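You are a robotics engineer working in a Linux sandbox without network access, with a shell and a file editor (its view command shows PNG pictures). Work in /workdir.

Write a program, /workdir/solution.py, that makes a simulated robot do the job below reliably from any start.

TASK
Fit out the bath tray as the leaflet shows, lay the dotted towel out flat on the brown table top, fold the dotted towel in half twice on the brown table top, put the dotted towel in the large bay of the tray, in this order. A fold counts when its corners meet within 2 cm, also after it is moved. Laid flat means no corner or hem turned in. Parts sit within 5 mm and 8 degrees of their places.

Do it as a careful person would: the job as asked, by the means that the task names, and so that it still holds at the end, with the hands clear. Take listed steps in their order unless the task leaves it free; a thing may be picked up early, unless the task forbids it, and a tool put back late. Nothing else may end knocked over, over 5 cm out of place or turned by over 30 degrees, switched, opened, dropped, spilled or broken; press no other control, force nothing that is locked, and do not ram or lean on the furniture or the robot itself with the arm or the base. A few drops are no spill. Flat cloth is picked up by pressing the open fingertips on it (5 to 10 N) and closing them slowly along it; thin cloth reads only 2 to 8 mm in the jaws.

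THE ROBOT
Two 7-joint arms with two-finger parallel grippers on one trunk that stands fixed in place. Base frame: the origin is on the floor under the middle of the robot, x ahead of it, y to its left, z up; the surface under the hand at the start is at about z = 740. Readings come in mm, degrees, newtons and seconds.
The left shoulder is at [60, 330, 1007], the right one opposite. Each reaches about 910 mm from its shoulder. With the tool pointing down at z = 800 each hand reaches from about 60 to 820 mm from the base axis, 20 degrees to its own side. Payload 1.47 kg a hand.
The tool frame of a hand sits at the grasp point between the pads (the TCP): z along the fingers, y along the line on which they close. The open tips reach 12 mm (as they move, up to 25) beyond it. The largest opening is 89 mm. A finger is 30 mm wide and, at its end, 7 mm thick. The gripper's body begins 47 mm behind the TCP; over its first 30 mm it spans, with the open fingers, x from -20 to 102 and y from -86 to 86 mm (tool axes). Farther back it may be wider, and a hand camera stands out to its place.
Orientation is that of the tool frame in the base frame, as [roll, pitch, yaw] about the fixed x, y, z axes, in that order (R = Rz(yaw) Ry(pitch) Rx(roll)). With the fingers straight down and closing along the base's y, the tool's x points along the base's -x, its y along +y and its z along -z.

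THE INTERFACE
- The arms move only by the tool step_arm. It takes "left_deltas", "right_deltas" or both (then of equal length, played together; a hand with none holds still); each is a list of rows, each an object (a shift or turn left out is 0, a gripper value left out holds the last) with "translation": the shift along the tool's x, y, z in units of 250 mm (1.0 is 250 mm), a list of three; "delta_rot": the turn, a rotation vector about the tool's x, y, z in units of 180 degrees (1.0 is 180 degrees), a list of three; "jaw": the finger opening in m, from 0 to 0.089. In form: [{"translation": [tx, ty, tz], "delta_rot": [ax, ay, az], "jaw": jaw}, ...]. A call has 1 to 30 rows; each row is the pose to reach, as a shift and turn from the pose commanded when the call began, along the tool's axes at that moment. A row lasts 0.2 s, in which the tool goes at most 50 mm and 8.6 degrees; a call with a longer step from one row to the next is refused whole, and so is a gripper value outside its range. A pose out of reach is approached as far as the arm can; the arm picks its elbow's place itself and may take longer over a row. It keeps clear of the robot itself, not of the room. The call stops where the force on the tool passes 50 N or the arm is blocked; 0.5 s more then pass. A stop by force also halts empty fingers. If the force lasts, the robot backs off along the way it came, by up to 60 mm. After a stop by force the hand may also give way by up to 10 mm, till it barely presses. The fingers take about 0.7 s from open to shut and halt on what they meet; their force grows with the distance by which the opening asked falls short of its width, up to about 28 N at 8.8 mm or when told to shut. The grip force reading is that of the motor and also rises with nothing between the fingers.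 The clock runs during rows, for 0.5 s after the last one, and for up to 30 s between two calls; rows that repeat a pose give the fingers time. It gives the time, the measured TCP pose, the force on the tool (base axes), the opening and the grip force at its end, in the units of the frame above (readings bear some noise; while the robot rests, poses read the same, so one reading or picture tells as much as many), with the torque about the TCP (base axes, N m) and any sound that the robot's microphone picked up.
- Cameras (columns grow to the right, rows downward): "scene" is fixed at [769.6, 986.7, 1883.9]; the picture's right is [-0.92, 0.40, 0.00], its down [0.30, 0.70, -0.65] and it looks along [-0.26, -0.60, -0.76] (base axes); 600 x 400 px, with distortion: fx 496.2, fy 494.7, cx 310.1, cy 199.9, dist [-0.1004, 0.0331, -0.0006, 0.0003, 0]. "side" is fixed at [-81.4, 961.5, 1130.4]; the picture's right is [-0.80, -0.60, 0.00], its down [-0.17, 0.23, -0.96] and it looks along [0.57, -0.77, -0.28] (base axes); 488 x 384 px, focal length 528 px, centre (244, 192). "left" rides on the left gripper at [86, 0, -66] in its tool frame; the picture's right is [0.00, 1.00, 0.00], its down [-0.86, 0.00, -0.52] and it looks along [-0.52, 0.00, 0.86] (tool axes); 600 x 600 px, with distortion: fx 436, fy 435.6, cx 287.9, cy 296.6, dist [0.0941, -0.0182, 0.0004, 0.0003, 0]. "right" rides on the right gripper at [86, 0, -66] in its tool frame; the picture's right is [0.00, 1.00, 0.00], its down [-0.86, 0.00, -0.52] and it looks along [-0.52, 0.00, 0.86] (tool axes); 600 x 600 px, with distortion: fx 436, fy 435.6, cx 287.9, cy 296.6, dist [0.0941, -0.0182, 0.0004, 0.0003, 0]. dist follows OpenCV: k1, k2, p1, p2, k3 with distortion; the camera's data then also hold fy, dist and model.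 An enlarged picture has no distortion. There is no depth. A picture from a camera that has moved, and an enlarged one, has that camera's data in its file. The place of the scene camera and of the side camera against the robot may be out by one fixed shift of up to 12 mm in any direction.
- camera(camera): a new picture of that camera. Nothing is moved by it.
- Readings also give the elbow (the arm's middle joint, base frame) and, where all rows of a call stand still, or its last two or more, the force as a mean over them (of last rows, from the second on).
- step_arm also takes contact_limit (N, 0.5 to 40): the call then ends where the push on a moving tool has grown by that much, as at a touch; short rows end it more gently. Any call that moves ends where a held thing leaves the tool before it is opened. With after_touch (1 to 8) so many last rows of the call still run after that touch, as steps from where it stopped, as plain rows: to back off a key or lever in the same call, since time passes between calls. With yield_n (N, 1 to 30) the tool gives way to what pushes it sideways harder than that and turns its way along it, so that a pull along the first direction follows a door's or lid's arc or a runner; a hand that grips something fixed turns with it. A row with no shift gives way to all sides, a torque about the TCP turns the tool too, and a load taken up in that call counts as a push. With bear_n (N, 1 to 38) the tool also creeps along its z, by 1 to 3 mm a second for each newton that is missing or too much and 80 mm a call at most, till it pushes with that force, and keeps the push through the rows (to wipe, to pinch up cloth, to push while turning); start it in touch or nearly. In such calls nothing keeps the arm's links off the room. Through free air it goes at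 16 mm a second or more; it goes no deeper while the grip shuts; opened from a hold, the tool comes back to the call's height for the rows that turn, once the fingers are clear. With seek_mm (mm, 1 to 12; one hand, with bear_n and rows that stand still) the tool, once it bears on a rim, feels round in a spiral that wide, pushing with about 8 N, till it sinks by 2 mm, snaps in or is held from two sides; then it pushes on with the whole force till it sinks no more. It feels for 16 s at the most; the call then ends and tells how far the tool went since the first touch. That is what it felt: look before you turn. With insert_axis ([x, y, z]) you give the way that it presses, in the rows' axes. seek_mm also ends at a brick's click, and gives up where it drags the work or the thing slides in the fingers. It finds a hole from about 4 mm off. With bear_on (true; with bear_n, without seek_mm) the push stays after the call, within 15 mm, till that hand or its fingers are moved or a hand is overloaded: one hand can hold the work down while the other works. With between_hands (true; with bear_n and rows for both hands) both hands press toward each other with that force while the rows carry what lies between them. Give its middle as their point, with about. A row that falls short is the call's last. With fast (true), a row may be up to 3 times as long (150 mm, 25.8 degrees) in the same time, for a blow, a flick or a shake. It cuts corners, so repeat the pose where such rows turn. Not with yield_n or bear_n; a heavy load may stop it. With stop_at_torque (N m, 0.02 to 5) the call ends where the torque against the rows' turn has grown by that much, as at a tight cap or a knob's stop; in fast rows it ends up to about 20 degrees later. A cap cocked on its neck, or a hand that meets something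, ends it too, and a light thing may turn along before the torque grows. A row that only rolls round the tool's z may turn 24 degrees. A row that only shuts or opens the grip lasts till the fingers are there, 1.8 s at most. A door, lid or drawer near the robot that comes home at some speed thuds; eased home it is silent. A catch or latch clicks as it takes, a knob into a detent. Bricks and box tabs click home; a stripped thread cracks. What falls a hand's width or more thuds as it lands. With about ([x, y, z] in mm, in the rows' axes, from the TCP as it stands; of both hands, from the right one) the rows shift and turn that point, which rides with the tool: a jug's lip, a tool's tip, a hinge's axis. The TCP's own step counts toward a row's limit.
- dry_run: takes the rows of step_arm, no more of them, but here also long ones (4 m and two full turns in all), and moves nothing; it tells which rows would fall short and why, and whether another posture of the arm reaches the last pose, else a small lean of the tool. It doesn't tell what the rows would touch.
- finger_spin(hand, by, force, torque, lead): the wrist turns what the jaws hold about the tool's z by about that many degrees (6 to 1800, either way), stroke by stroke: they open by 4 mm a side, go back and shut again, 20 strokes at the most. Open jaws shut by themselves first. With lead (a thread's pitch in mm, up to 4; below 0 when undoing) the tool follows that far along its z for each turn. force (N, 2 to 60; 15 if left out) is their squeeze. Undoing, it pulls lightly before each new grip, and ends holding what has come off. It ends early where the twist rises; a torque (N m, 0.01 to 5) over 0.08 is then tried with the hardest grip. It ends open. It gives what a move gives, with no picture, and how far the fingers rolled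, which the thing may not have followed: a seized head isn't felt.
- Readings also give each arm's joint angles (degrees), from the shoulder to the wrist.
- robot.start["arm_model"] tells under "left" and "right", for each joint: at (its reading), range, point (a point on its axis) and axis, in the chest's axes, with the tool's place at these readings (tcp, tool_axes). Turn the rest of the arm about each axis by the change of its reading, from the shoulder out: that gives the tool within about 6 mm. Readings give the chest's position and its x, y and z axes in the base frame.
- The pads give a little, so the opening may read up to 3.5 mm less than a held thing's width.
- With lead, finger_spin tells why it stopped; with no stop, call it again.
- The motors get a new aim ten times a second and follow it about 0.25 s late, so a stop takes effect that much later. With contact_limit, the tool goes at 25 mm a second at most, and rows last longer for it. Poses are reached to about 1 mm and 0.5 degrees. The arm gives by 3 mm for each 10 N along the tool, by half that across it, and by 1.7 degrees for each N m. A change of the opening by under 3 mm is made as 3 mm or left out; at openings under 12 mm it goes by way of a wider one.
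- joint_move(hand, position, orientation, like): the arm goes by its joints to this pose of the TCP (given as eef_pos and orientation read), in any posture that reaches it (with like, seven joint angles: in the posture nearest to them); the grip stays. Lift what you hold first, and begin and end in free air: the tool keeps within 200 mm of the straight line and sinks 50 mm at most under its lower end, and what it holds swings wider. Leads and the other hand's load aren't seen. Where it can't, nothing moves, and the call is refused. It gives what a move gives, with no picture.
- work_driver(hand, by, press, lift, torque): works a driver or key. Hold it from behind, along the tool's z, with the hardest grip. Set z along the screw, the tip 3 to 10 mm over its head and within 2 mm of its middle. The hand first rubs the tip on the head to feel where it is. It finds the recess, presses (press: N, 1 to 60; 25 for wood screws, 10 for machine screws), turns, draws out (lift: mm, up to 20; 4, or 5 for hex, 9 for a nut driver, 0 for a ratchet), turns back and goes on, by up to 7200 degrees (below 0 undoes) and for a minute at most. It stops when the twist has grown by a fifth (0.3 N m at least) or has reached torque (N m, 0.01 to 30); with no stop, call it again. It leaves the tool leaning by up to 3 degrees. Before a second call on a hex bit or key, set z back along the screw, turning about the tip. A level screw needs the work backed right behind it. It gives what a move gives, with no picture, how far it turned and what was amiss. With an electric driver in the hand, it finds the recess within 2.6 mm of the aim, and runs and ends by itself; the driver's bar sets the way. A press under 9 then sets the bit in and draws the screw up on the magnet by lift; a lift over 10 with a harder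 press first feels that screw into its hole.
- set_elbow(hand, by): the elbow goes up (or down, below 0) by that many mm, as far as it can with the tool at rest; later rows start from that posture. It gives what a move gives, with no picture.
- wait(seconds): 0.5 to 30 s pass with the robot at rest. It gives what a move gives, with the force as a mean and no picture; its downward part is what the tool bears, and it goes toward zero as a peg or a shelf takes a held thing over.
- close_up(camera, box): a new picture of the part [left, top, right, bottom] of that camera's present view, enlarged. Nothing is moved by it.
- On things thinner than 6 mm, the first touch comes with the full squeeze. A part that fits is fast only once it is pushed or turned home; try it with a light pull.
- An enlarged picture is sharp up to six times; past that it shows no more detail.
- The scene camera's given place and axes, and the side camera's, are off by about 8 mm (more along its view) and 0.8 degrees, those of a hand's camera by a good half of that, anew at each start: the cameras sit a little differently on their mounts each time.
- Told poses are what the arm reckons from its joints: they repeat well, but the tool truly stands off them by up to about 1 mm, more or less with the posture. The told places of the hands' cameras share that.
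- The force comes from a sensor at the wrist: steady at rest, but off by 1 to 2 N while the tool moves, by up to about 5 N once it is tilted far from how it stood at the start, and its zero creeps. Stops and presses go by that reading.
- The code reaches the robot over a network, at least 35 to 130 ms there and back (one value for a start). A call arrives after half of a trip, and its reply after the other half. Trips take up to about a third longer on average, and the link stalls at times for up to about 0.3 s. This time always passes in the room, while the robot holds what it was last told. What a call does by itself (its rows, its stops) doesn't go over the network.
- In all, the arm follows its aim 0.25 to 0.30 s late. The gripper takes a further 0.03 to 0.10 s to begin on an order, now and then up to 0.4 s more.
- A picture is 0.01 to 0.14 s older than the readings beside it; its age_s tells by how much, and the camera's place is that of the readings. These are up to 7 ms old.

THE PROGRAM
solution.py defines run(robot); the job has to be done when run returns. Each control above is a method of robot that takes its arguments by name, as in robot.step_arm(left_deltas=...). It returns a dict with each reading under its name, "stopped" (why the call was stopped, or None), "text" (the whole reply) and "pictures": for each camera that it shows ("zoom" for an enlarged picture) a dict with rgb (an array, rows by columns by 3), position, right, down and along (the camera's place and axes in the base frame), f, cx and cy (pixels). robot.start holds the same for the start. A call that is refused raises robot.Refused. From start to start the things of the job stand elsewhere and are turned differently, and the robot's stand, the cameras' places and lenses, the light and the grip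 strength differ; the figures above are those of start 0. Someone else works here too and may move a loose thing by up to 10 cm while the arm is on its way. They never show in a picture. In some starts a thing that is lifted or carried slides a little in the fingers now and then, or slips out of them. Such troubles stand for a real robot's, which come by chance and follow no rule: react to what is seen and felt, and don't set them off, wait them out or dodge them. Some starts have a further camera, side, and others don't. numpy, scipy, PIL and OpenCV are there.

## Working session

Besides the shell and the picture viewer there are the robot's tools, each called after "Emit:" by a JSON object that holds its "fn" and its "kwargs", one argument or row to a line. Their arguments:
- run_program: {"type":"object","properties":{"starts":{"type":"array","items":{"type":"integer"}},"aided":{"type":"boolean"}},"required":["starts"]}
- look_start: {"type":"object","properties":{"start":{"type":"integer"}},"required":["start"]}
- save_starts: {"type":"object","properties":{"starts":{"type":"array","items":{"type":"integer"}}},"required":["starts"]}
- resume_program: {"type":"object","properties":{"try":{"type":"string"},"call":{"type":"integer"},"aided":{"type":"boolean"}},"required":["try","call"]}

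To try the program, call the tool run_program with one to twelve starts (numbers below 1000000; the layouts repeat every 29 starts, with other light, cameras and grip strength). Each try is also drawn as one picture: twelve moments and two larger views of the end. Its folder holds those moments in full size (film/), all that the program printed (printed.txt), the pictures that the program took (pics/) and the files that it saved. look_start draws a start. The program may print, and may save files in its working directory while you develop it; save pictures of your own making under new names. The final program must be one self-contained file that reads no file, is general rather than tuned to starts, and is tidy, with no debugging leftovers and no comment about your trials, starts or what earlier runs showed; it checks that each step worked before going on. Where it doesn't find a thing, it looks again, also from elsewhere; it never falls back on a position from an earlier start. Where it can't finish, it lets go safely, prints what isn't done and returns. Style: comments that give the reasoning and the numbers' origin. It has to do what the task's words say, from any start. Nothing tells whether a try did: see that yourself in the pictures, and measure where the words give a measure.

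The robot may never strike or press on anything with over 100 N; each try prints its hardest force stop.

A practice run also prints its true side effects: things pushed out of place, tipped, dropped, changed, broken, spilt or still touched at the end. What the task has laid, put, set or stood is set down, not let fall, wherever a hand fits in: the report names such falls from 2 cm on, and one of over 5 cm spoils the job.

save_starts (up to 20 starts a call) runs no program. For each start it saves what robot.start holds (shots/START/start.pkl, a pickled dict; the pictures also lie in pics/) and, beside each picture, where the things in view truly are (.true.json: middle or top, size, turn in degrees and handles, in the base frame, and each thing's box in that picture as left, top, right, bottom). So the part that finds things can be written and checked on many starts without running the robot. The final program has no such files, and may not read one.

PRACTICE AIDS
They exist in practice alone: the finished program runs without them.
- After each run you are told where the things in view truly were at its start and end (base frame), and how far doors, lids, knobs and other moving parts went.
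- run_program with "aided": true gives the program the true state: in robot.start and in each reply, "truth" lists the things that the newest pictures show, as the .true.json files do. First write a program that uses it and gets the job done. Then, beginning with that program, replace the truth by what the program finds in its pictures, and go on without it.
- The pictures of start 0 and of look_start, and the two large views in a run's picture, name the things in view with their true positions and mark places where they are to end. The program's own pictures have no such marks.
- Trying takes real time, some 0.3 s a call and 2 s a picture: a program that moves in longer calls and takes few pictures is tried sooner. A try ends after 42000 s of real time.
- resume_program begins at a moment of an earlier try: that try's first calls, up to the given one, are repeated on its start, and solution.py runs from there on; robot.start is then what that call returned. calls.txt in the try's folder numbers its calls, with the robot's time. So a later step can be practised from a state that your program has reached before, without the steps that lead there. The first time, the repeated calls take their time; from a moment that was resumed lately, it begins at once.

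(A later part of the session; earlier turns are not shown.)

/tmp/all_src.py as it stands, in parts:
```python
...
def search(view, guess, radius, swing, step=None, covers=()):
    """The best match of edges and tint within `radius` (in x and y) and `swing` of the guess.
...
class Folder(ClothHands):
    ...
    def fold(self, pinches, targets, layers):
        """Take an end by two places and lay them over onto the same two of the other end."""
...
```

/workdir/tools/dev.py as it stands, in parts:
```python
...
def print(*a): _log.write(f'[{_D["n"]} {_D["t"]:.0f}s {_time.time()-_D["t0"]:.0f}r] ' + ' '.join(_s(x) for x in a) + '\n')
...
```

```bash
cd /workdir && cat src/b_models.py src/c_vision.py
```

```text
# ---------------------------------------------------------------------------------------------
# The rigid things
#
# Each shape has its origin at its middle, x along its length and z up. Sizes were measured in
# pictures. A tint is log(red / green), log(blue / green) and the least log(green), all taken
# against the table's, which cancels a camera's colour cast.
# ---------------------------------------------------------------------------------------------

WHITE = (-0.20, 0.12, 0.25)


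def line(start, end, spacing=4.0):
    """Edge samples [x, y, z, direction] along a straight edge, clear of its ends."""
    start, end = np.array(start, float), np.array(end, float)
    count = max(int(norm(end - start) / spacing), 1)
    share = (np.arange(count)[:, None] + 1) / (count + 1)
    return np.hstack([start + share * (end - start), np.tile(unit(end - start), (count, 1))])


def rectangle(x0, x1, y0, y1, z, spacing=4.0):
    ring = [(x0, y0, z), (x1, y0, z), (x1, y1, z), (x0, y1, z)]
    return np.vstack([line(ring[k - 1], ring[k], spacing) for k in range(4)])


def circle(x, z, radius):
    angles = np.arange(0, 360, 15)
    return np.hstack([at_height(radius * toward(angles) + [x, 0], z),
                      at_height(toward(angles + 90), 0)])


def block_edges(block):
    (x0, y0, z0), (x1, y1, z1) = block
    posts = [line((x, y, z0), (x, y, z1)) for x in (x0, x1) for y in (y0, y1)]
    return np.vstack([rectangle(x0, x1, y0, y1, z0), rectangle(x0, x1, y0, y1, z1), *posts])


class Solid:
    """A shape made of square blocks, each given by its lowest and highest corner."""

    def __init__(self, name, size, tint, edges, blocks=(), period=180):
        self.name, self.size, self.tint = name, np.array(size, float), tint
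        self.edges, self.blocks, self.period = np.vstack(edges), np.array(blocks, float), period
        self.skin = grid(*[np.linspace(-s / 2, s / 2, int(s / 10) + 2) for s in size])
        self.skin = self.skin[(abs(self.skin) > self.size / 2 - 0.1).any(1)]

    def edges_from(self, eye):
        """The edge samples that no block hides from this eye point."""
        points = self.edges[:, :3]
        free = np.ones(len(points), bool)
        for low, high in self.blocks:
            walls = (np.array([low + 0.2, high - 0.2])[:, None] - points) / (eye - points + 1e-9)
            free &= walls.max(0).min(1) < np.maximum(walls.min(0).max(1), 0)
        return self.edges[free]


def bridge(name, length, plate, leg, rounding, tint, marks):
    """A plate 52 wide on two end legs, 50 high in all; a rounded edge shows farther in."""
    end, side, under = length / 2 - rounding, 26 - rounding / 2, 25 - plate
    blocks = [((-end, -side, under), (end, side, 25)),
              ((-end, -side, -25), (leg - end, side, under)),
              ((end - leg, -side, -25), (end, side, under))]
    return Solid(name, (length, 52, 50), tint, [*map(block_edges, blocks), *marks], blocks)


class Bottle:
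    """A round body with a sloping shoulder and a narrower cap."""
    size = np.array([32.0, 32.0, 90.0])
    period = 0
    profile = ((-45, 16), (21, 16), (31, 10.5), (45, 10.5))     # height and radius

    def __init__(self, name, tint):
        self.name, self.tint = name, tint
        heights = np.linspace(-45, 45, 12)
        radii = np.interp(heights, *zip(*self.profile))
        self.skin = np.vstack([circle(0, z, radius)[::2, :3] for z, radius in zip(heights, radii)])

    def edges_from(self, eye):
        """The outline as seen from this eye point, and the rim of the end that faces it."""
        foot, shoulder_top, neck, top = self.profile
        edges = []
        for (z0, radius), (z1, _) in ((foot, shoulder_top), (neck, top)):
            graze = np.degrees(np.arccos(min(radius / (norm(eye[:2]) + 1e-9), 1)))
            if graze > 40:
                for side in radius * toward(angle_of(eye) + np.array([-graze, graze])):
                    edges.append(line((*side, z0), (*side, z1)))
        for z, radius in (foot, top):
            rim = circle(0, z, radius)
            edges.append(rim if eye[2] / z > 1 else rim[rim[:, :2] @ eye[:2] > radius ** 2])
        return np.vstack(edges)


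HOLE_PITCH = 48.4
STAND = bridge('bottle stand', 149, 12, 8, 0, None,
               [circle(k * HOLE_PITCH, 25, 16.8) for k in (-1, 0, 1)])
DISH = bridge('soap dish', 87, 14, 7, 1.2, (-0.40, 0.42, -1.5),
              [rectangle(-33.1, 33.1, -20.6, 20.6, 25)])
SOAP_BLOCK = ((-31.2, -18.7, -12), (31.2, 18.7, 12))    # a little small, for its rounded edges
SOAP = Solid('soap', (63, 38, 26), (-0.10, -0.35, 0.2), [block_edges(SOAP_BLOCK)], [SOAP_BLOCK])
GREEN = Bottle('green bottle', (-0.52, -0.19, -0.7))
PLAIN = Bottle('white bottle', WHITE)
ORANGE = Bottle('orange bottle', (0.18, -0.62, -0.4))

# The bays as x0, x1, y0, y1 in the tray's axes.
LONG_BAY, SMALL_BAY = (-28.3, 122.5, 81, 135), (-122.5, -34.3, 81, 135)
LARGE_BAY = (-122.5, 122.5, -135, 75)
TRAY = Solid('tray', (261, 286, 42), (-0.05, -0.08, -0.1),
             [rectangle(*bay, 21, 6) for bay in
              ((-130.5, 130.5, -143, 143), LONG_BAY, SMALL_BAY, LARGE_BAY)], period=360)
BAY_FLOOR, BAY_SIZE = np.array([0, -30, -15.0]), np.array([245, 210])   # of the large bay
TRAY.skin = TRAY.skin[(abs(TRAY.skin - BAY_FLOOR)[:, :2] > BAY_SIZE / 2 - 4).any(1)]


class Thing:
    """A shape at a place, `sunk` so deep in a seat; `score` is how well a picture bore it out."""

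    def __init__(self, shape, centre, axes, sunk=0.0):
        self.shape, self.centre, self.axes = shape, np.array(centre, float), axes
        self.sunk, self.score = sunk, -1.0

    @classmethod
    def on_table(cls, shape, xy, axes):
        return cls(shape, at_height(xy, TABLE + abs(axes[2]) @ shape.size / 2), axes)

    @property
    def yaw(self):
        return angle_of(self.axes[:, 0])

    @property
    def skin(self):
        return self.world(self.shape.skin)

    def world(self, points):
        return self.centre + np.asarray(points) @ self.axes.T

    def local(self, points):
        return (points - self.centre) @ self.axes

    def moved(self, shift, spin=(0, 0, 0)):
        return Thing(self.shape, self.centre + shift, turn(spin) @ self.axes, self.sunk)

    def riding(self, before, after):
        """Where this is once what it sits in has gone from one place to another."""
        return Thing(self.shape, after.world(before.local(self.centre)),
                     after.axes @ before.axes.T @ self.axes, self.sunk)


# ---------------------------------------------------------------------------------------------
# Pictures
# ---------------------------------------------------------------------------------------------

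LENS = np.array([86.0, 0.0, -66.0])     # the hand camera's place in the tool's axes


def tones(rgb):
    """log(red / green), log(blue / green) and log(green); the 8 tames the grain in the dark."""
    red, green, blue = np.moveaxis(np.log(np.maximum(rgb, 0) + 8), -1, 0)
    return np.stack([red - green, blue - green, green], -1)


def blur(image, sigma):
    return cv2.GaussianBlur(image.astype(np.float32), (0, 0), sigma)


def disc(radius):
    width = 2 * int(round(radius)) + 1
    return cv2.getStructuringElement(cv2.MORPH_ELLIPSE, (width, width))


def fill_hull(mask, pixels, value):
    hull = cv2.convexHull(np.clip(np.round(pixels), -5000, 5000).astype(np.int32))
    cv2.fillConvexPoly(mask, hull, value)


def sample(image, pixels):
    """The image's values at these (column, row) places, which must have three dimensions."""
    pixels = pixels.astype(np.float32)
    return cv2.remap(image, pixels[..., 0], pixels[..., 1], cv2.INTER_LINEAR)


class Camera:
    """What is learnt about one hand's camera as the job goes on."""

    def __init__(self):
        self.mount = np.zeros(6)    # shift and turn from its told place, in its own axes
        self.table_tones = None


class View:
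    """One hand-camera picture, with the hand's own fingers masked out."""

    def __init__(self, picture, camera, place, axes, opening):
        self.picture, self.camera = picture, camera
        self.rgb = picture['rgb'].astype(np.float32)
        self.told_axes = np.array([picture['right'], picture['down'], picture['along']]).T
        self.open_sight = np.zeros(self.rgb.shape[:2], np.uint8)
        self.open_sight[3:-25, 3:-3] = 255      # the palm may show in the lowest rows
        tip = tip_length(opening)
        finger = np.vstack([grid((-18, 18), (-2, 11), [tip + 3]),
                            grid((-20, 20), (-2, 42), [tip - 62])]) + [0, opening / 2, 0]
        for side in (-1, 1):
            fill_hull(self.open_sight, self.project(place + finger * [1, side, 1] @ axes.T), 0)

    @property
    def eye(self):
        return self.picture['position'] + self.told_axes @ self.camera.mount[:3]

    def project(self, points):
        """Array indices (column, row) of points, by OpenCV's lens model."""
        lens = self.picture
        seen = (points - self.eye) @ (self.told_axes @ turn(self.camera.mount[3:]))
        x, y = np.moveaxis(seen[..., :2] / np.maximum(seen[..., 2:], 1), -1, 0)
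        k1, k2, p1, p2 = lens.get('dist', [0] * 5)[:4]
        r2 = np.minimum(x * x + y * y, 2)   # farther out the polynomial would fold back
        gain = 1 + k1 * r2 + k2 * r2 * r2 + 2 * (p1 * y + p2 * x)
        return np.stack([lens['f'] * (x * gain + p2 * r2) + lens['cx'],
                         lens.get('fy', lens['f']) * (y * gain + p1 * r2) + lens['cy']], -1) - 0.5

    def sight(self, covers=()):
        """The part of the picture that neither the fingers nor these point clouds hide."""
        mask = self.open_sight.copy()
        for points in covers:
            fill_hull(mask, self.project(points), 0)
        return cv2.erode(mask, disc(3))

    def pixel_size(self, point):
        return norm(point - self.eye) / self.picture['f']


class Plan:
    """A view redrawn from straight above, true to scale at height z; columns run along x."""

    def __init__(self, view, low, high, z, step, covers=()):
        self.view, self.low, self.z, self.step = view, np.array(low[:2], float), z, step
        x, y = np.meshgrid(np.arange(low[0], high[0], step), np.arange(low[1], high[1], step))
        self.xy = np.stack([x, y], -1)
        pixels = view.project(at_height(self.xy, z))
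        coarser = step / view.pixel_size(at_height(view.eye, z))
        self.rgb = sample(blur(view.rgb, 0.35 * coarser) if coarser > 1.5 else view.rgb, pixels)
        self.seen = sample(view.sight(covers), pixels) == 255
        self.tones = tones(self.rgb) - view.camera.table_tones

    def likeness(self, tint):
        """From 0 to 1; the purer a tint, the more it varies with shade and gloss."""
        spread = 0.05 + 0.3 * norm(tint[:2])
        hue = np.exp(-0.5 * (norm(self.tones[..., :2] - tint[:2]) / spread) ** 2)
        return hue * np.clip((self.tones[..., 2] - tint[2]) / 0.2, 0, 1) * self.seen

    def edge_field(self):
        """Cosine and sine of twice each edge's normal, fading out below 3 % of contrast a cell.

        Faint edges count nearly as much as stark ones: the stand is as brown as the table.
        """
        logs = blur(np.log(self.rgb + 8), 0.7)
        dy, dx = np.gradient(logs, axis=(0, 1))
        xx, yy, xy = (dx * dx).mean(-1), (dy * dy).mean(-1), (dx * dy).mean(-1)
        weight = self.seen / (xx + yy + 0.03 ** 2)
        return blur(np.stack([(xx - yy) * weight, 2 * xy * weight], -1), 0.7)

    def cast(self, points):
        """Where points at other heights appear on this plan, as (column, row)."""
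        eye = self.view.eye
        shadows = eye + (points - eye) * ((self.z - eye[2]) / (points[..., 2:] - eye[2]))
        return (shadows[..., :2] - self.low) / self.step


# ---------------------------------------------------------------------------------------------
# Finding and measuring rigid things
# ---------------------------------------------------------------------------------------------

def visible_edges(view, thing, top_only=False):
    edges = thing.shape.edges_from(thing.local(view.eye))
    heights = thing.world(edges[:, :3])[:, 2]
    lowest = heights.max() - 8 if top_only else thing.skin[:, 2].min() + thing.sunk - 0.1
    return edges[heights > lowest]


def search(view, guess, radius, swing, step=None, covers=()):
    """The best match of edges and tint within `radius` (in x and y) and `swing` of the guess.

    Only the top face keeps its look over a long way, so a wide search uses nothing else.
    """
    wide = np.max(radius) > 60
    shape = guess.shape
    step = step or max(view.pixel_size(guess.centre), 0.7)
    span = norm(guess.skin[:, :2] - guess.centre[:2]).max()
    z = guess.skin[:, 2].max() if wide else guess.centre[2]
    slant = norm((guess.centre - view.eye)[:2]) / (view.eye[2] - guess.skin[:, 2].max())
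    half = int((span + 8 + (0 if wide else min(slant + 0.3, 2) * shape.size[2] * 0.6)) / step)
    margin = np.add(radius, (half + 0.5) * step)
    plan = Plan(view, guess.centre[:2] - margin, guess.centre[:2] + margin, z, step, covers)
    tinted = (plan.likeness(shape.tint) - 0.4) * plan.seen if shape.tint else 0 * plan.seen
    field = np.dstack([plan.edge_field(), tinted]).astype(np.float32)
    corner = (guess.centre[:2] - plan.low) / step - half
    # Turns so fine that the thing's ends are never more than about a cell and a half out.
    turns = np.linspace(-swing, swing, 2 * int(np.ceil(np.radians(swing) * span / step / 3)) + 1)
    best = guess.moved(0)
    for spin in turns:
        trial = guess.moved(0, UP * spin)
        edges = visible_edges(view, trial, wide)
        cells = plan.cast(trial.world(edges[:, :3])) - corner
        runs = plan.cast(trial.world(edges[:, :3] + edges[:, 3:])) - corner - cells
        stamp = np.zeros((2 * half + 1, 2 * half + 1, 3), np.float32)
        columns, rows = np.clip(np.round(cells).astype(int), 0, 2 * half).T
        np.add.at(stamp, (rows, columns), at_height(-toward(2 * angle_of(runs.T)), 0) / len(rows))
        body = np.zeros(stamp.shape[:2], np.uint8)
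        fill_hull(body, cells, 1)
        stamp[..., 2] = body / max(body.sum(), 1)
        _, score, _, spot = cv2.minMaxLoc(cv2.matchTemplate(field, stamp, cv2.TM_CCORR))
        if score > best.score:
            best = trial.moved(at_height((spot - corner) * step, 0))
            best.score = score
    return best


class Sighting:
    """Where a thing's edges really lie in a view, each sought within `reach` mm of its place."""

    def __init__(self, view, thing, reach, covers=()):
        self.view, self.thing = view, thing
        # Feet are blurred by their shadow, so a sharp top face is measured alone.
        edges = visible_edges(view, thing, thing.shape in (STAND, DISH) and thing.axes[2, 2] > 0.99)
        points = thing.world(edges[:, :3])
        pixels = view.project(points)
        runs = unit(view.project(thing.world(edges[:, :3] + edges[:, 3:])) - pixels)
        normals = runs[:, ::-1] * [1, -1]
        span = max(reach / view.pixel_size(thing.centre), 2.0)
        steps = np.arange(-span - 1.5, span + 1.6, 0.5)
        probes = pixels[:, None] + steps[:, None] * normals[:, None]
        profile = np.mean([sample(view.rgb, probes + k * runs[:, None]) for k in range(-3, 4)], 0)
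        contrast = (profile[:, 4:] - profile[:, :-4]) / (profile.mean(1, keepdims=True) + 8)
        contrast, steps = norm(contrast) / np.sqrt(3), steps[2:-2]
        peak = (contrast * np.exp(-0.5 * (steps / span) ** 2))[:, 1:-1].argmax(1) + 1
        before, top, after = (contrast[np.arange(len(peak)), peak + k] for k in (-1, 0, 1))
        fine = (after - before) / np.maximum(2 * top - before - after, 1e-6) / 4
        in_sight = sample(view.sight(covers), pixels[None])[0] == 255
        good = in_sight & (top > 0.04) & (abs(fine) < 0.7)
        self.share_in_sight = in_sight.mean()
        self.points, self.normals = edges[good, :3], normals[good]
        self.pixels = (pixels + (steps[peak] + fine)[:, None] * normals)[good]

    def misses(self, thing):
        """How many pixels each edge would be off if the thing stood so."""
        return ((self.view.project(thing.world(self.points)) - self.pixels) * self.normals).sum(1)


RESTING = (30, 30, 1e-3, 1e-3, 1e-3, 10)    # how far x, y, z and the three turns may be out


def adjust(sightings, things, freedom=RESTING, camera=None):
    """Fit the things, and a camera's mount if given, to all sightings at once."""
    mount_spread = np.array([4, 4, 4, 0.4, 0.4, 0.4])       # from the robot's description

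    def placed(values):
        changes = values[6:].reshape(-1, 6) * freedom
        return {thing.shape: thing.moved(change[:3], change[3:])
                for thing, change in zip(things, changes)}

    def errors(values):
        if camera:
            camera.mount = values[:6] * mount_spread
        trial = placed(values)
        misses = np.concatenate([each.misses(trial[each.thing.shape]) for each in sightings])
        # An edge more than a pixel off is most likely another edge, and counts ever less.
        return np.concatenate([np.sign(misses) * np.sqrt(np.log1p((misses / 0.7) ** 2)), values])

    start = np.zeros(6 + 6 * len(things))
    if camera:
        start[:6] = camera.mount / mount_spread
    values = least_squares(errors, start, x_scale='jac', max_nfev=20).x
    errors(values)
    return list(placed(values).values())


def measure(view, thing, covers, freedom, least):
    """Refine a close guess, and score the part of it that is in sight.

    With less than the share `least` in sight, the rest counts against it.
    """
    for reach in (2.0, 1.0):
        sighting = Sighting(view, thing, reach, covers)
        thing, = adjust([sighting], [thing], freedom)
    score = search(view, thing, 1, 0, covers=covers).score
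    thing.score = score / max(sighting.share_in_sight, least)
    return thing
```

```bash
cd /workdir && cat tools/vload.py tools/vs.py; CROP=0,600 python3 tools/vs.py 4 450 032_start124 0 1 8 9 10 13 14 16
```

```text
import pickle,glob,time,sys,os
src=''.join(open(f).read() for f in sorted(glob.glob('/workdir/src/[a-y]_*.py')))
open('/tmp/all_src.py','w').write(src)
exec(compile(src,'/tmp/all_src.py','exec'))
from PIL import Image
NAMES={'bottle stand':STAND,'blue soap dish':DISH,'yuzu soap':SOAP,'small body wash bottle':GREEN,'small conditioner bottle':PLAIN,'small shampoo bottle':ORANGE,'cypress bath tray':TRAY}
def true_things(truth):
    return {NAMES[t['name']]:Thing(NAMES[t['name']],t['centre'],turn(UP*(t['yaw']+90))) for t in truth if t['name'] in NAMES}
def load(d):
    S=[s for s in pickle.load(open(d+'/shots.pkl','rb')) if any(s['pic'].get('dist',[0]))]
    cams={h:Camera() for h in SIDE}; V=[]; T={}; raw={}
    for s in S:
        v=View(s['pic'],cams[s['hand']],s['pos'],s['rot'],s['w']); v.tag=s['tag']; V.append(v)
        if v.camera.table_tones is None: v.camera.table_tones=np.median(tones(v.rgb[:360]).reshape(-1,3),0)
        T.update(true_things(s['truth'])); raw.update({t['name']:t for t in s['truth']})
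    return V,T,raw
def draw(view,things,scale=1):
    im=cv2.resize(view.rgb.astype(np.uint8),None,fx=scale,fy=scale,interpolation=cv2.INTER_CUBIC)
    cs,_=cv2.findContours(view.open_sight,cv2.RETR_LIST,cv2.CHAIN_APPROX_NONE)
    cv2.drawContours(im,[c*scale for c in cs],-1,(255,0,255),1)
    for t in things:
        for p in view.project(t.world(visible_edges(view,t)[:,:3])):
            cv2.circle(im,tuple(int(round(k)) for k in (p+.5)*scale-.5),1,(255,0,0),-1)
    return im
def tile(ims,cols,f,w=None):
    if w: ims=[cv2.resize(i,(w,w*i.shape[0]//i.shape[1]),interpolation=cv2.INTER_AREA) for i in ims]
    H=max(i.shape[0] for i in ims); W=max(i.shape[1] for i in ims)
    ims=[np.pad(i,((0,H-i.shape[0]),(0,W-i.shape[1]),(0,0))) for i in ims]
    while len(ims)%cols: ims.append(ims[0]*0)
    Image.fromarray(np.vstack([np.hstack(ims[k:k+cols]) for k in range(0,len(ims),cols)])).save(f)
BY={k.name:k for k in NAMES.values()}
def view_of(d,n,cams=None):
    s=pickle.load(open(f'/workdir/runs/{d}/views/{n}.pkl','rb'))
    pic=dict(s['pic']); pic['rgb']=cv2.imdecode(pic['rgb'],1)
    if cams is None: c=Camera(); c.mount=s['mount']
    else: c=cams[s['hand']]
    c.table_tones=s['tones']
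    v=View(pic,c,s['pos'],s['rot'],s['w']); v.s=s; v.number=n
    v.things={BY[k]:Thing(BY[k],*t) for k,t in s['things'].items()}
    v.true=true_things(s['truth'] or []); v.raw={t['name']:t for t in s['truth'] or []}
    v.loads={h:Thing(BY[t[0]],s['pos']+s['rot']@t[1],s['rot']@t[2]) for h,t in s['loads'].items() if h==s['hand']}
    return v
np.set_printoptions(precision=2,suppress=True,linewidth=200)
#!/usr/bin/env python3
"""vs.py cols w run n n n [run n n ...] : raw hand views"""
exec(open('/workdir/tools/vload.py').read())
os.system("rm -f /tmp/v/a.png"); ims=[]; a,b=(int(k) for k in os.environ.get('CROP','60,500').split(','))
for t in sys.argv[3:]:
    if 'start' in t: d=t; continue
    v=view_of(d,int(t)); im=v.rgb.astype(np.uint8)[a:b,300-(b-a)//2:300+(b-a)//2].copy(); cv2.putText(im,f'{d[9:]} v{t} {v.s["hand"][0]}',(5,20),0,.6,(0,255,0),2); ims.append(im)
tile(ims,int(sys.argv[1]),'/tmp/v/a.png',int(sys.argv[2]))
```

View /tmp/v/a.png

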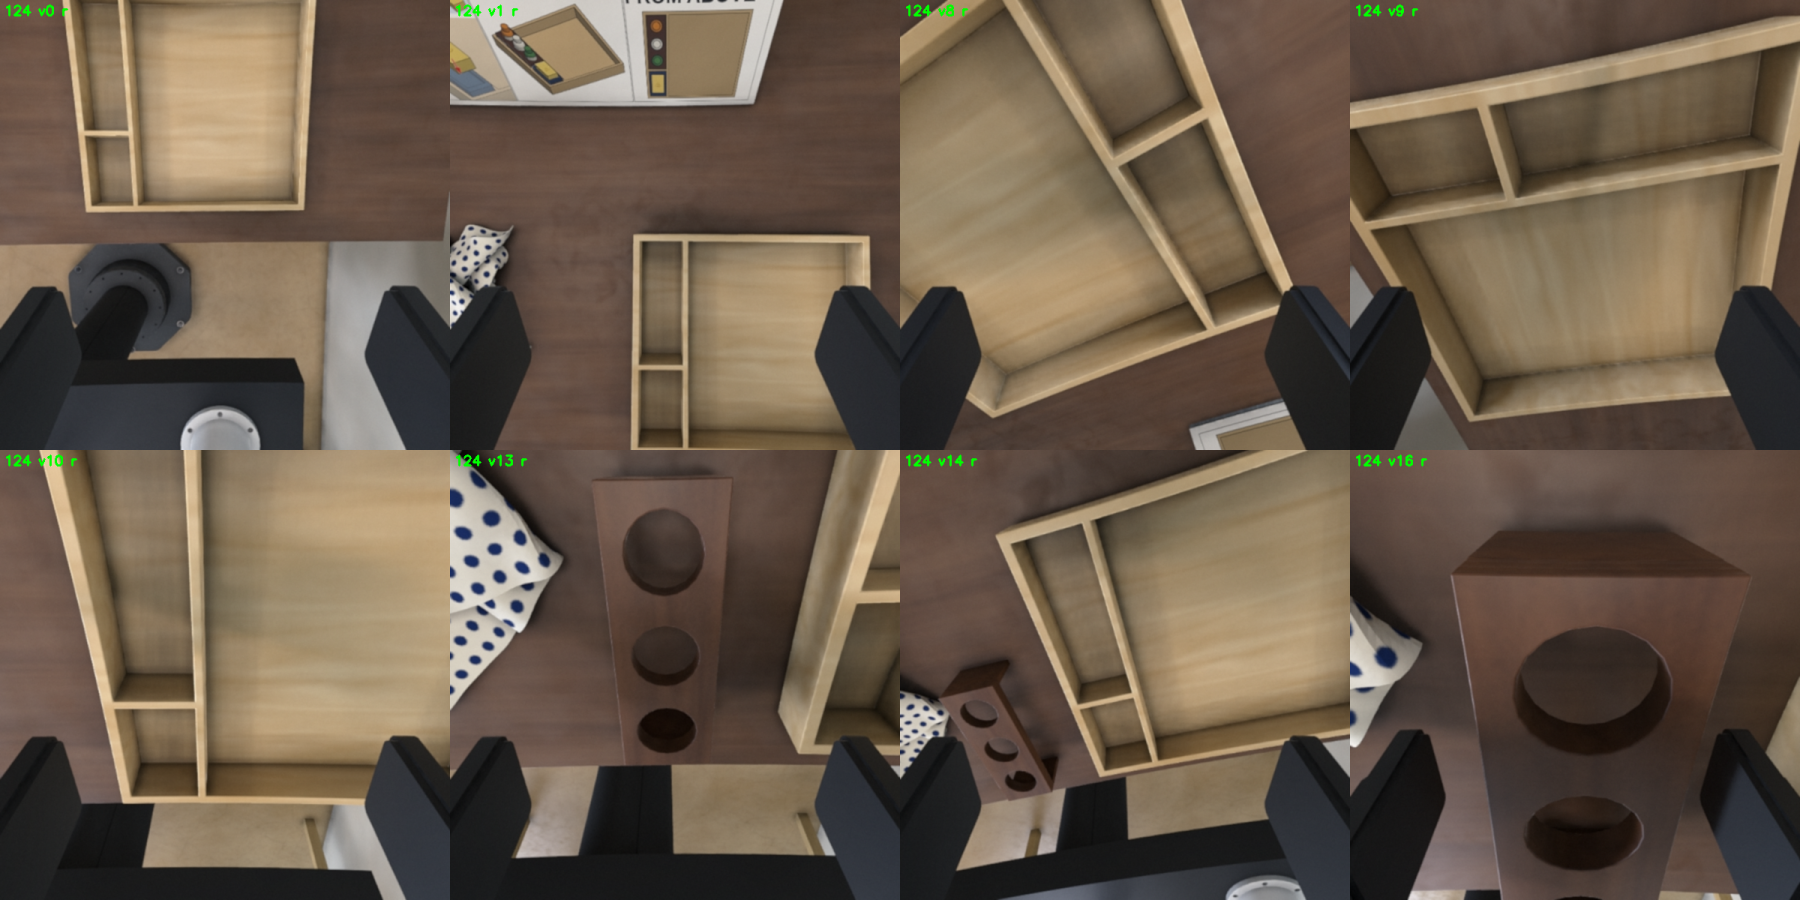

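```bash
cd /workdir
cat > tools/fs.py <<'E'
#!/usr/bin/env python3
"""fs.py RUN : true corners through the last fold sequence"""
import sys,re
for r in sys.argv[1:]:
    L=open(f'/workdir/runs/{r}/log.txt').read().split('\n'); print('==',r)
    idx=[i for i,l in enumerate(L) if re.search(r'> fold( |$)',l)]
    if not idx: continue
    tops=[i for i in range(idx[-1]) if ' TOP ' in L[i]]
    v=''
    for l in L[tops[-1]:]:
        m=re.search(r'look \w+ view(\d+)',l)
        if m: v=m.group(1)
        m=re.search(r'^\[(\d+) .*?\] (PEEK \w+( \w+)?|TOP).*? (\[\[.*?\]\]) open \S+ top (\S+)',l)
        if m: print(m.group(1),'v'+v,m.group(2).replace('PEEK ',''),m.group(4).replace('],[',' | ').strip('[]'),'top',m.group(5))
        elif re.search(r'> (fold|stow|stroke|unfold)|Trying',l): print('  ',l.split('] ',1)[1][:60])
        elif 'PINCHED' in l: print('     ',l.split('] ',1)[1][:60])
E
python3 tools/fs.py 032_start116 032_start119 032_start121
```

```text
== 032_start116
355 v TOP 321,364,754 | 316,373,741 | 324,-37,741 | 330,-26,756 top 756.0
   > fold [right:[<pt 315,375 a-44 s1.00 f1.0>,1] 54,left:[<pt 
      PINCHED {right:2.7}
      PINCHED {left:3.2}
374 v93 held 346,331,793 | 347,345,771 | 325,-30,741 | 331,-19,756 top 793.0
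377 v95 laid 352,-9,780 | 356,-4,752 | 321,-33,741 | 328,-22,755 top 780.0
383 v96 let left 352,-17,781 | 356,-3,758 | 322,-32,741 | 328,-22,755 top 782.0
389 v97 let right 320,-40,749 | 344,-17,756 | 323,-36,741 | 320,-31,748 top 766.0
   > stow
392 v98 TOP 320,-40,749 | 344,-17,756 | 323,-36,741 | 320,-31,748 top 766.0
      PINCHED {right:5.6}
404 v101 held 332,-10,767 | 349,19,801 | 344,-1,764 | 337,-3,774 top 808.0
407 v102 laid 400,-237,760 | 422,-243,798 | 408,-233,765 | 405,-235,769 top 808.0
411 v103 let right 363,-218,747 | 384,-229,767 | 387,-218,747 | 375,-221,748 top 774.0
413 v104 TOP 363,-218,747 | 384,-229,767 | 387,-218,747 | 375,-221,748 top 774.0
== 032_start119
374 v TOP 350,278,757 | 350,282,754 | 361,-123,744 | 362,-116,744 top 757.0
   > fold [right:[<pt 347,287 a-42 s1.00 f1.0>,1] 54,left:[<pt 
      PINCHED {right:3.2}
      PINCHED {left:6.0}
392 v101 held 376,243,789 | 376,247,783 | 364,-119,744 | 364,-111,744 top 789.0
395 v103 laid 392,-92,781 | 396,-92,772 | 362,-118,744 | 362,-110,744 top 781.0
401 v104 let left 392,-100,783 | 396,-98,775 | 361,-118,744 | 362,-110,744 top 783.0
407 v105 let right 365,-119,745 | 377,-108,746 | 362,-119,743 | 363,-112,744 top 768.0
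   > stow
410 v106 TOP 365,-119,745 | 377,-108,746 | 362,-119,743 | 363,-112,744 top 768.0
      PINCHED {right:9.9}
422 v109 held 395,-95,763 | 388,-92,775 | 388,-98,760 | 388,-94,767 top 799.0
425 v110 laid 459,-334,753 | 465,-329,766 | 456,-329,747 | 459,-329,752 top 796.0
429 v111 let right 428,-320,747 | 433,-319,749 | 453,-319,747 | 452,-317,749 top 772.0
431 v112 TOP 428,-320,747 | 433,-319,749 | 453,-319,747 | 452,-317,749 top 772.0
== 032_start121
530 v TOP 348,-78,742 | 363,-91,741 | 360,320,741 | 362,321,742 top 757.0
   > fold [right:[<pt 354,330 a-46 s1.00 f1.0>,1] 54,left:[<pt 
      PINCHED {right:2.8}
      PINCHED {left:4.0}
546 v161 held 352,-64,742 | 367,-77,741 | 382,296,766 | 383,291,779 top 791.0
549 v163 laid 351,-66,744 | 365,-78,741 | 380,-57,755 | 379,-61,768 top 779.0
555 v164 let left 352,-66,742 | 367,-79,741 | 378,-57,759 | 378,-64,771 top 783.0
561 v165 let right 352,-69,741 | 366,-82,741 | 357,-77,748 | 349,-84,750 top 765.0
   > stow
564 v166 TOP 352,-69,741 | 366,-82,741 | 357,-77,748 | 349,-84,750 top 765.0
      PINCHED {right:6.8}
576 v169 held 360,-56,765 | 380,-53,757 | 353,-49,792 | 368,-70,771 top 805.0
579 v170 laid 454,-361,769 | 458,-378,753 | 454,-356,788 | 439,-370,771 top 802.0
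583 v171 let right 446,-355,747 | 442,-370,747 | 438,-349,754 | 427,-354,756 top 768.0
585 v172 TOP 446,-355,747 | 442,-370,747 | 438,-349,754 | 427,-354,756 top 768.0
```

```bash
cd /workdir && python3 tools/fs.py 032_start127 032_start138 032_start141; cat src/h_towel.py
```

```text
== 032_start127
426 v TOP 406,-125,741 | 408,-110,751 | 408,286,751 | 406,289,744 top 755.0
   > fold [right:[<pt 405,295 a-46 s1.00 f1.0>,1] 54,left:[<pt 
      PINCHED {right:2.9}
      PINCHED {left:4.9}
444 v128 held 408,-115,741 | 410,-100,751 | 431,247,794 | 431,258,773 top 794.0
447 v130 laid 407,-116,741 | 410,-101,751 | 427,-94,783 | 430,-89,760 top 783.0
453 v131 let left 407,-117,741 | 410,-101,751 | 427,-101,785 | 430,-90,764 top 785.0
459 v132 let right 406,-117,741 | 400,-112,745 | 395,-122,749 | 413,-112,754 top 762.0
   > stow
462 v133 TOP 406,-117,741 | 400,-112,745 | 395,-122,749 | 413,-112,754 top 762.0
      PINCHED {right:8.1}
474 v136 held 425,-105,748 | 418,-102,753 | 421,-112,750 | 426,-100,771 top 805.0
477 v137 laid 486,-373,747 | 486,-364,757 | 478,-372,757 | 491,-378,775 top 804.0
481 v138 let right 474,-358,747 | 476,-347,747 | 461,-347,747 | 468,-355,757 top 779.0
483 v139 TOP 474,-358,747 | 476,-347,747 | 461,-347,747 | 468,-355,757 top 779.0
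== 032_start138
345 v TOP 420,216,753 | 420,247,741 | 409,-161,743 | 418,-153,750 top 757.0
   > fold [right:[<pt 421,245 a-45 s1.00 f1.0>,1] 54,left:[<pt 
      PINCHED {right:3.6}
      PINCHED {left:9.2}
365 v82 held 446,200,789 | 447,210,770 | 412,-155,744 | 421,-146,750 top 791.0
368 v84 laid 452,-135,782 | 453,-130,759 | 411,-156,743 | 420,-148,750 top 782.0
374 v85 let left 448,-145,781 | 449,-133,762 | 410,-156,744 | 419,-149,750 top 781.0
380 v86 let right 411,-159,745 | 442,-145,757 | 409,-155,744 | 416,-150,747 top 770.0
   > stow
383 v87 TOP 411,-159,745 | 442,-145,757 | 409,-155,744 | 416,-150,747 top 770.0
      PINCHED {right:6.4}
395 v90 held 424,-149,777 | 436,-125,791 | 421,-155,741 | 433,-146,772 top 796.0
398 v91 laid 477,-425,747 | 497,-423,781 | 684,-493,747 | 487,-422,750 top 792.0
401 v92 let right 473,-396,747 | 485,-419,761 | 684,-493,747 | 486,-406,750 top 780.0
403 v93 TOP 473,-396,747 | 485,-419,761 | 684,-493,747 | 486,-406,750 top 780.0
== 032_start141
469 v TOP 342,-75,755 | 347,-86,749 | 349,322,741 | 356,316,752 top 757.0
   > fold [right:[<pt 346,330 a-46 s1.00 f1.0>,1] 54,left:[<pt 
      PINCHED {right:2.7}
      PINCHED {left:10.7}
485 v112 held 344,-67,755 | 349,-78,750 | 374,296,767 | 376,288,787 top 790.0
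488 v114 laid 343,-69,753 | 349,-79,747 | 372,-53,754 | 371,-59,776 top 777.0
494 v115 let left 341,-70,754 | 346,-80,749 | 370,-53,760 | 369,-66,778 top 785.0
500 v116 let right 336,-73,744 | 342,-83,742 | 343,-79,751 | 335,-86,751 top 763.0
   > stow
503 v117 TOP 336,-73,744 | 342,-83,742 | 343,-79,751 | 335,-86,751 top 763.0
      PINCHED {right:3.6}
515 v120 held 353,-69,771 | 350,-80,753 | 339,-50,790 | 352,-76,780 top 794.0
518 v121 laid 436,-333,747 | 594,-343,747 | 461,-316,786 | 431,-335,769 top 792.0
521 v122 let right 436,-329,747 | 594,-343,747 | 434,-314,764 | 424,-320,750 top 776.0
523 v123 TOP 436,-329,747 | 594,-343,747 | 434,-314,764 | 424,-320,750 top 776.0


# ---------------------------------------------------------------------------------------------
# Handling cloth
# ---------------------------------------------------------------------------------------------

LAYER = 1.9             # the cloth's thickness, as the fingertips feel it
BITE = 36.0             # how far in from a corner the inner finger comes down
AHEAD, LEFTWARD = np.eye(2)


def fingertips(pose):
    """The middle of the shut fingers' ends (30 by 14), at the height of their lowest edge."""
    axes = tool_axes(pose)
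    return pose[:3] + axes[:, 2] * tip_length(0) - UP * (abs(axes[2, :2]) @ [15, 7])


def tip_pose(hand, point, heading, lean=(0, 0)):
    """The pose with the shut fingertips at this point, turned and leant as the arm needs it."""
    pose = np.array([*point, heading, *lean], float)
    roll, outward = wrist_roll(hand, pose), unit(pose[:2] - shoulder(hand)[:2])
    pose[3] += SIDE[hand] * (np.clip(roll, -158, 158) - roll)
    for _ in range(20):
        pose[:3] += point - fingertips(pose)
        spare = spare_reach(hand, pose)
        if 7 < spare < 500:
            break
        pose[4:] += 2 * outward * np.sign(100 - spare)
    return pose


def pad_end(pose, opening, side):
    """The lower edge of the pad that stands to this side."""
    axes = tool_axes(pose)
    return pose[:3] + axes @ [0, np.sign(axes[:2, 1] @ side) * opening / 2, tip_length(opening)]


def arms_meet(poses):
    """Seen from above, a wrist has to stay 130 from the other forearm, and the hands apart."""
    wrists = {hand: (pose[:3] - 247 * tool_axes(pose)[:, 2])[:2] for hand, pose in poses.items()}
    gap = min(norm(np.linspace(wrists[hand], shoulder(hand)[:2]) - wrists[OTHER[hand]]).min()
              for hand in SIDE)
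    return gap < 130 or clearance(poses['left'], 30, np.vstack(hand_parts(poses['right'], 30))) < 8


def lean_apart(poses, hands):
    """Lean these hands to their own sides, about their fingertips, till the arms are clear."""
    poses = dict(poses)
    for hand in list(hands) * 14:
        pose = poses[hand]
        if -SIDE[hand] * pose[5] > 34 or not arms_meet(poses):
            break
        poses[hand] = tip_pose(hand, fingertips(pose), pose[3], pose[4:] - [0, 3 * SIDE[hand]])
    return poses


def kept_apart(ways):
    """The same ways, with the hands leaning apart wherever two come close."""
    if len(ways) == 1:
        return ways
    stages = [lean_apart(zip(ways, poses), SIDE) for poses in zip(*ways.values())]
    return {hand: [stage[hand] for stage in stages] for hand in ways}


class Pinch:
    """A hand's way to take cloth, with the jaws closing along the tip's inward way.

    The inner finger comes down `bite` in from the edge and stays, while the outer one sweeps
    the edge up to it. `facing` is the side to which the hand's camera looks.
    """

    def __init__(self, hand, tip, facing, bite=BITE):
        self.hand, self.tip, self.facing, self.bite = hand, tip, facing, bite
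        self.opening = bite + 10
        point = at_height(tip.bite(bite - self.opening / 2), TABLE)
        heading = in_range(hand, [*point, angle_of(tip.inward) + 90 * facing, 0, 0])[3]
        self.pose = tip_pose(hand, point, heading)
        self.hover = tip_pose(hand, point + 140 * UP, heading)
        self.inward = toward(self.pose[3] - 90 * facing)
        self.strain = norm(self.pose[4:])
        # On which side of the jaws, along the tool's x, a true corner's long hem comes out.
        self.long_side = 0 if tip.hems is None else -np.sign(toward(self.pose[3]) @ tip.hems[0])


class ClothHands:
    """Looks at the towel, takes it, carries it and lets go of it."""

    def __init__(self, cell):
        self.cell = cell
        self.centre = None      # about where the towel is
        self.outline = None     # as the last overview showed it
        self.holds = {}         # by hand: the pinch with which it has the towel

    # Looking -----------------------------------------------------------------------------------

    def find(self):
        cell = self.cell
        for lookouts in (LOOKOUTS, MORE_LOOKOUTS):
            if len(cell.heap) == 0:
                cell.note_heap([view for hand in SIDE for view in cell.scan(hand, lookouts)])
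        if len(cell.heap) == 0:
            raise Trouble('the towel was not found')
        self.centre, cell.heap = np.median(cell.heap, 0)[:2], np.empty((0, 3))

    def overview(self, height, hand='left'):
        """See the whole towel from above, with a hand that holds nothing."""
        cell = self.cell
        if self.centre is None:
            self.find()
        if hand in self.holds or not self.holds and self.centre[1] < -180:
            hand = 'right'
        if OTHER[hand] not in self.holds:
            cell.park(OTHER[hand])
        for _ in range(3):
            # Aimed short of the middle, as the fingers fill the picture's lowest third.
            point = at_height(self.centre - 0.22 * height * AHEAD, TABLE)
            view = cell.look_at(hand, point, height, 180, 10)
            cloth = Cloth(view, self.centre, 330, covers=cell.hand_parts(OTHER[hand]))
            if cloth.area < 5000:
                self.centre = None
                raise Trouble('the towel is no longer where it was')
            last, self.centre, self.outline = self.centre, cloth.box().mean(0), cloth.outline
            if self.holds or not cloth.cut.any() or norm(self.centre - last) < 15:
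                break
        return cloth

    def aim(self, pinch, leeway):
        """Go over the place and look again; a single corner is measured anew from there."""
        cell, hand, tip = self.cell, pinch.hand, pinch.tip
        for pose in (pinch.pose, pinch.hover):
            self.make_room(hand, pose)
        cell.travel(hand, pinch.hover, OPEN)
        cloth = Cloth(cell.look(hand), tip.place, 110, covers=cell.hand_parts(OTHER[hand]))
        for seen in cloth.tips() if pinch.bite == BITE else ():
            shift = norm(seen.place - tip.place)
            if shift < leeway and seen.inward @ tip.inward > 0.6:
                aimed = Pinch(hand, seen, pinch.facing)
                better = seen.hems is not None or tip.hems is None or shift > 10
                return aimed if better and self.can_pinch(aimed) else pinch
        near = cloth.outline[~cloth.cut & (norm(cloth.outline - tip.place) < 70)]
        if len(near) == 0 or np.quantile(cKDTree(self.outline).query(near)[0], 0.6) > leeway / 2:
            raise Trouble('the towel has moved')
        return pinch

    # Taking and letting go ---------------------------------------------------------------------

    def is_clear(self, hand, way, opening):
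        points = self.cell.obstacles()
        return (all(reachable(hand, pose) for pose in way)
                and all(clearance(pose, opening, points) > 2 for pose in way[::-1]))

    def first_clear(self, plans):
        for ways in map(kept_apart, plans):
            if all(self.is_clear(hand, way, 10) for hand, way in ways.items()):
                return ways
        raise Trouble('there is no room to lay the towel')

    def can_pinch(self, pinch):
        return (pinch.strain < 9 and pinch.pose[0] > self.cell.table_edge
                and self.is_clear(pinch.hand, [pinch.hover, pinch.pose], pinch.opening))

    def fitting(self, hand, tip, facing, bite=BITE):
        """The pinch at this tip, a little askew if there is no room for it otherwise."""
        pinches = [Pinch(hand, Tip(tip.place, toward(angle_of(tip.inward) + skew)), facing, bite)
                   for skew in (0, 10, -10, 20, -20, 30)]
        return next(filter(self.can_pinch, pinches), pinches[0])

    def make_room(self, hand, pose):
        """Get the other hand out of the way of this pose: it parks, or leans if it holds cloth."""
        cell, other = self.cell, OTHER[hand]
        poses = {hand: pose, other: cell.pose(other)}
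        if arms_meet(poses) and other in self.holds:
            leant = lean_apart(poses, [other])[other]
            cell.move(self.first_clear({other: [shifted(leant, rise * UP)]} for rise in (0, 20, 40)))
        elif arms_meet(poses):
            cell.park(other)

    def touch(self, hand, pose, opening, height):
        """Feel down toward a pose from that far above; gives it as it is at the first touch."""
        cell = self.cell
        cell.move({hand: shifted(pose, height * UP)}, opening=opening)
        cell.glide({hand: shifted(pose, -5 * UP)}, step=4, contact_limit=3)
        return lifted_to(pose, cell.place(hand)[2] + 0.3 * max(cell.force(hand)[2], 0))

    def close_on(self, pinch):
        """Press the open fingertips down, shut them slowly and lift what they have."""
        cell, hand, widest = self.cell, pinch.hand, pinch.opening
        self.make_room(hand, pinch.pose)
        pose = self.touch(hand, pinch.pose, widest, 20 if pinch.tip.score > 0.6 else 45)
        anchor = pad_end(pose, widest, pinch.inward)
        gap = np.clip(pad_end(pose, widest, -pinch.inward)[2] - TABLE - 1, 0, 9) * pinch.tip.free

        def standing(opening):
            """The inner finger on the cloth, and the hand leant till the outer meets the table."""
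            lean = np.degrees(gap / (max(opening, 0.6 * widest) + 7)) * pinch.inward
            leant = pose + [0, 0, 0, 0, *lean]
            return shifted(leant, anchor - pad_end(leant, opening, pinch.inward))

        if gap > LAYER:
            anchor = pad_end(self.touch(hand, standing(widest), widest, 6), widest, pinch.inward)
        openings = np.r_[widest, np.linspace(widest, 0, int(widest / 6) + 2), 0, 0]
        # Arm and pads give 0.45 mm a newton, so 3.5 mm past the first touch press with 8 N. The
        # fingers are a row late, and a row that moved them alone would wait for them.
        path = [shifted(standing(opening), (0.4 * (row % 2) - 3.7) * UP)
                for row, opening in enumerate([widest, *openings[:-1]])]
        cell.play({hand: path}, openings)
        cell.glide({hand: tip_pose(hand, anchor + 22 * UP, pose[3])}, step=15)
        if self.has_cloth(hand):
            self.holds[hand] = pinch

    def has_cloth(self, hand):
        return 1.0 < self.cell.opening(hand) < 22

    def take(self, *pinches):
        """Pinch with one hand after the other; one that misses looks and tries again."""
        if not all(map(self.can_pinch, pinches)):
            raise Trouble('the hands cannot take the towel where it lies')
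        for pinch in pinches:
            for leeway in (25, 50, 50):
                if pinch.hand not in self.holds:
                    self.close_on(self.aim(pinch, leeway))
            if pinch.hand not in self.holds:
                raise Trouble(f'the {pinch.hand} hand does not get hold of the towel')

    def carry(self, ways, step=30):
        self.cell.move(ways, step=step)
        if not all(map(self.has_cloth, self.holds)):
            raise Trouble('the towel slipped out')

    def let_go(self, hand, outward, floor=TABLE, reach=24):
        """Open, and lay the end that stood in the jaws over outward, as the cloth keeps a bend.

        The inner finger stays at first, then swings round the bend so as not to drag, and pats
        the end down at `reach` from there.
        """
        cell, pose = self.cell, self.cell.pose(hand)
        root = at_height(fingertips(pose), floor)

        def at(out, rise):
            return tip_pose(hand, root + [*out * outward, rise], pose[3])

        self.make_room(hand, at(0, 7))
        if norm(pose - at(0, 7)) > 4:
            cell.glide({hand: at(0, 7)})
        openings = np.array([10, 20, 30, 30])
        cell.play({hand: [at(opening / 2, 8) for opening in openings]}, openings)
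        self.holds.pop(hand, None)
        swing = [at(15 + share * reach, rise) for share, rise in ((0, 18), (0.6, 18), (0.9, 10), (1, 0))]
        if reach and self.is_clear(hand, swing, 30):
            cell.glide({hand: swing}, step=6, contact_limit=5)
        cell.move({hand: [lifted_to(cell.pose(hand), floor + 65), at(10, 110)]})

    # Smoothing ---------------------------------------------------------------------------------

    def point_at(self, hand, corner, marks):
        """Bring the shut fingers over a corner; gives their poses for (depth, height) marks."""
        cell = self.cell
        points = [at_height(corner.bite(depth), TABLE + height) for depth, height in marks]
        for spin, lean in itertools.product((90, 135, 45, 0), (0, 12, 24)):
            headings = [in_range(hand, [*points[0], heading, 0, 0])[3]
                        for heading in angle_of(corner.inward) + spin + np.array([0, 180])]
            for heading in sorted(headings, key=lambda heading: abs(heading - cell.pose(hand)[3])):
                way = [tip_pose(hand, point, heading, -lean * corner.inward) for point in points]
                if self.is_clear(hand, way, 4):
                    self.make_room(hand, way[0])
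                    cell.travel(hand, shifted(way[0], 60 * UP), 0)
                    return way
        raise Trouble(f'the {hand} hand cannot get at a corner')

    def stroke(self, corners, below=0):
        """Lay these hands' corners over outward, from just clear of flat cloth, and pat them."""
        cell, start = self.cell, 45 + 2 * max(corner.missing for corner in corners.values())
        marks = np.add([(start, 20), (start, 5), (30, 5.5), (18, 7), (10, 4), (10, 0), (10, 0),
                        (10, 10)], [0, below])
        ways = {hand: self.point_at(hand, corner, marks) for hand, corner in corners.items()}
        cell.move({hand: way[0] for hand, way in ways.items()})
        cell.move(ways, step=12)
        cell.move({hand: shifted(way[-1], 80 * UP) for hand, way in ways.items()})

    def slide(self, corners, shifts):
        """Press these hands' fingertips on near corners, and take the top layer through shifts."""
        cell, ways = self.cell, {}
        for hand, corner in corners.items():
            pose = self.touch(hand, self.point_at(hand, corner, [(34, 0)])[0], 0, 20)
            marks = np.repeat([(0, 0), *shifts[hand]], 2, 0)    # 2 mm past the touch are 4 N
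            ways[hand] = [shifted(pose, [*shift, -2]) for shift in marks]
            ways[hand].append(shifted(ways[hand][-1], 16 * UP))
        cell.move(ways, step=9)
        cell.move({hand: shifted(way[-1], 75 * UP) for hand, way in ways.items()})
```

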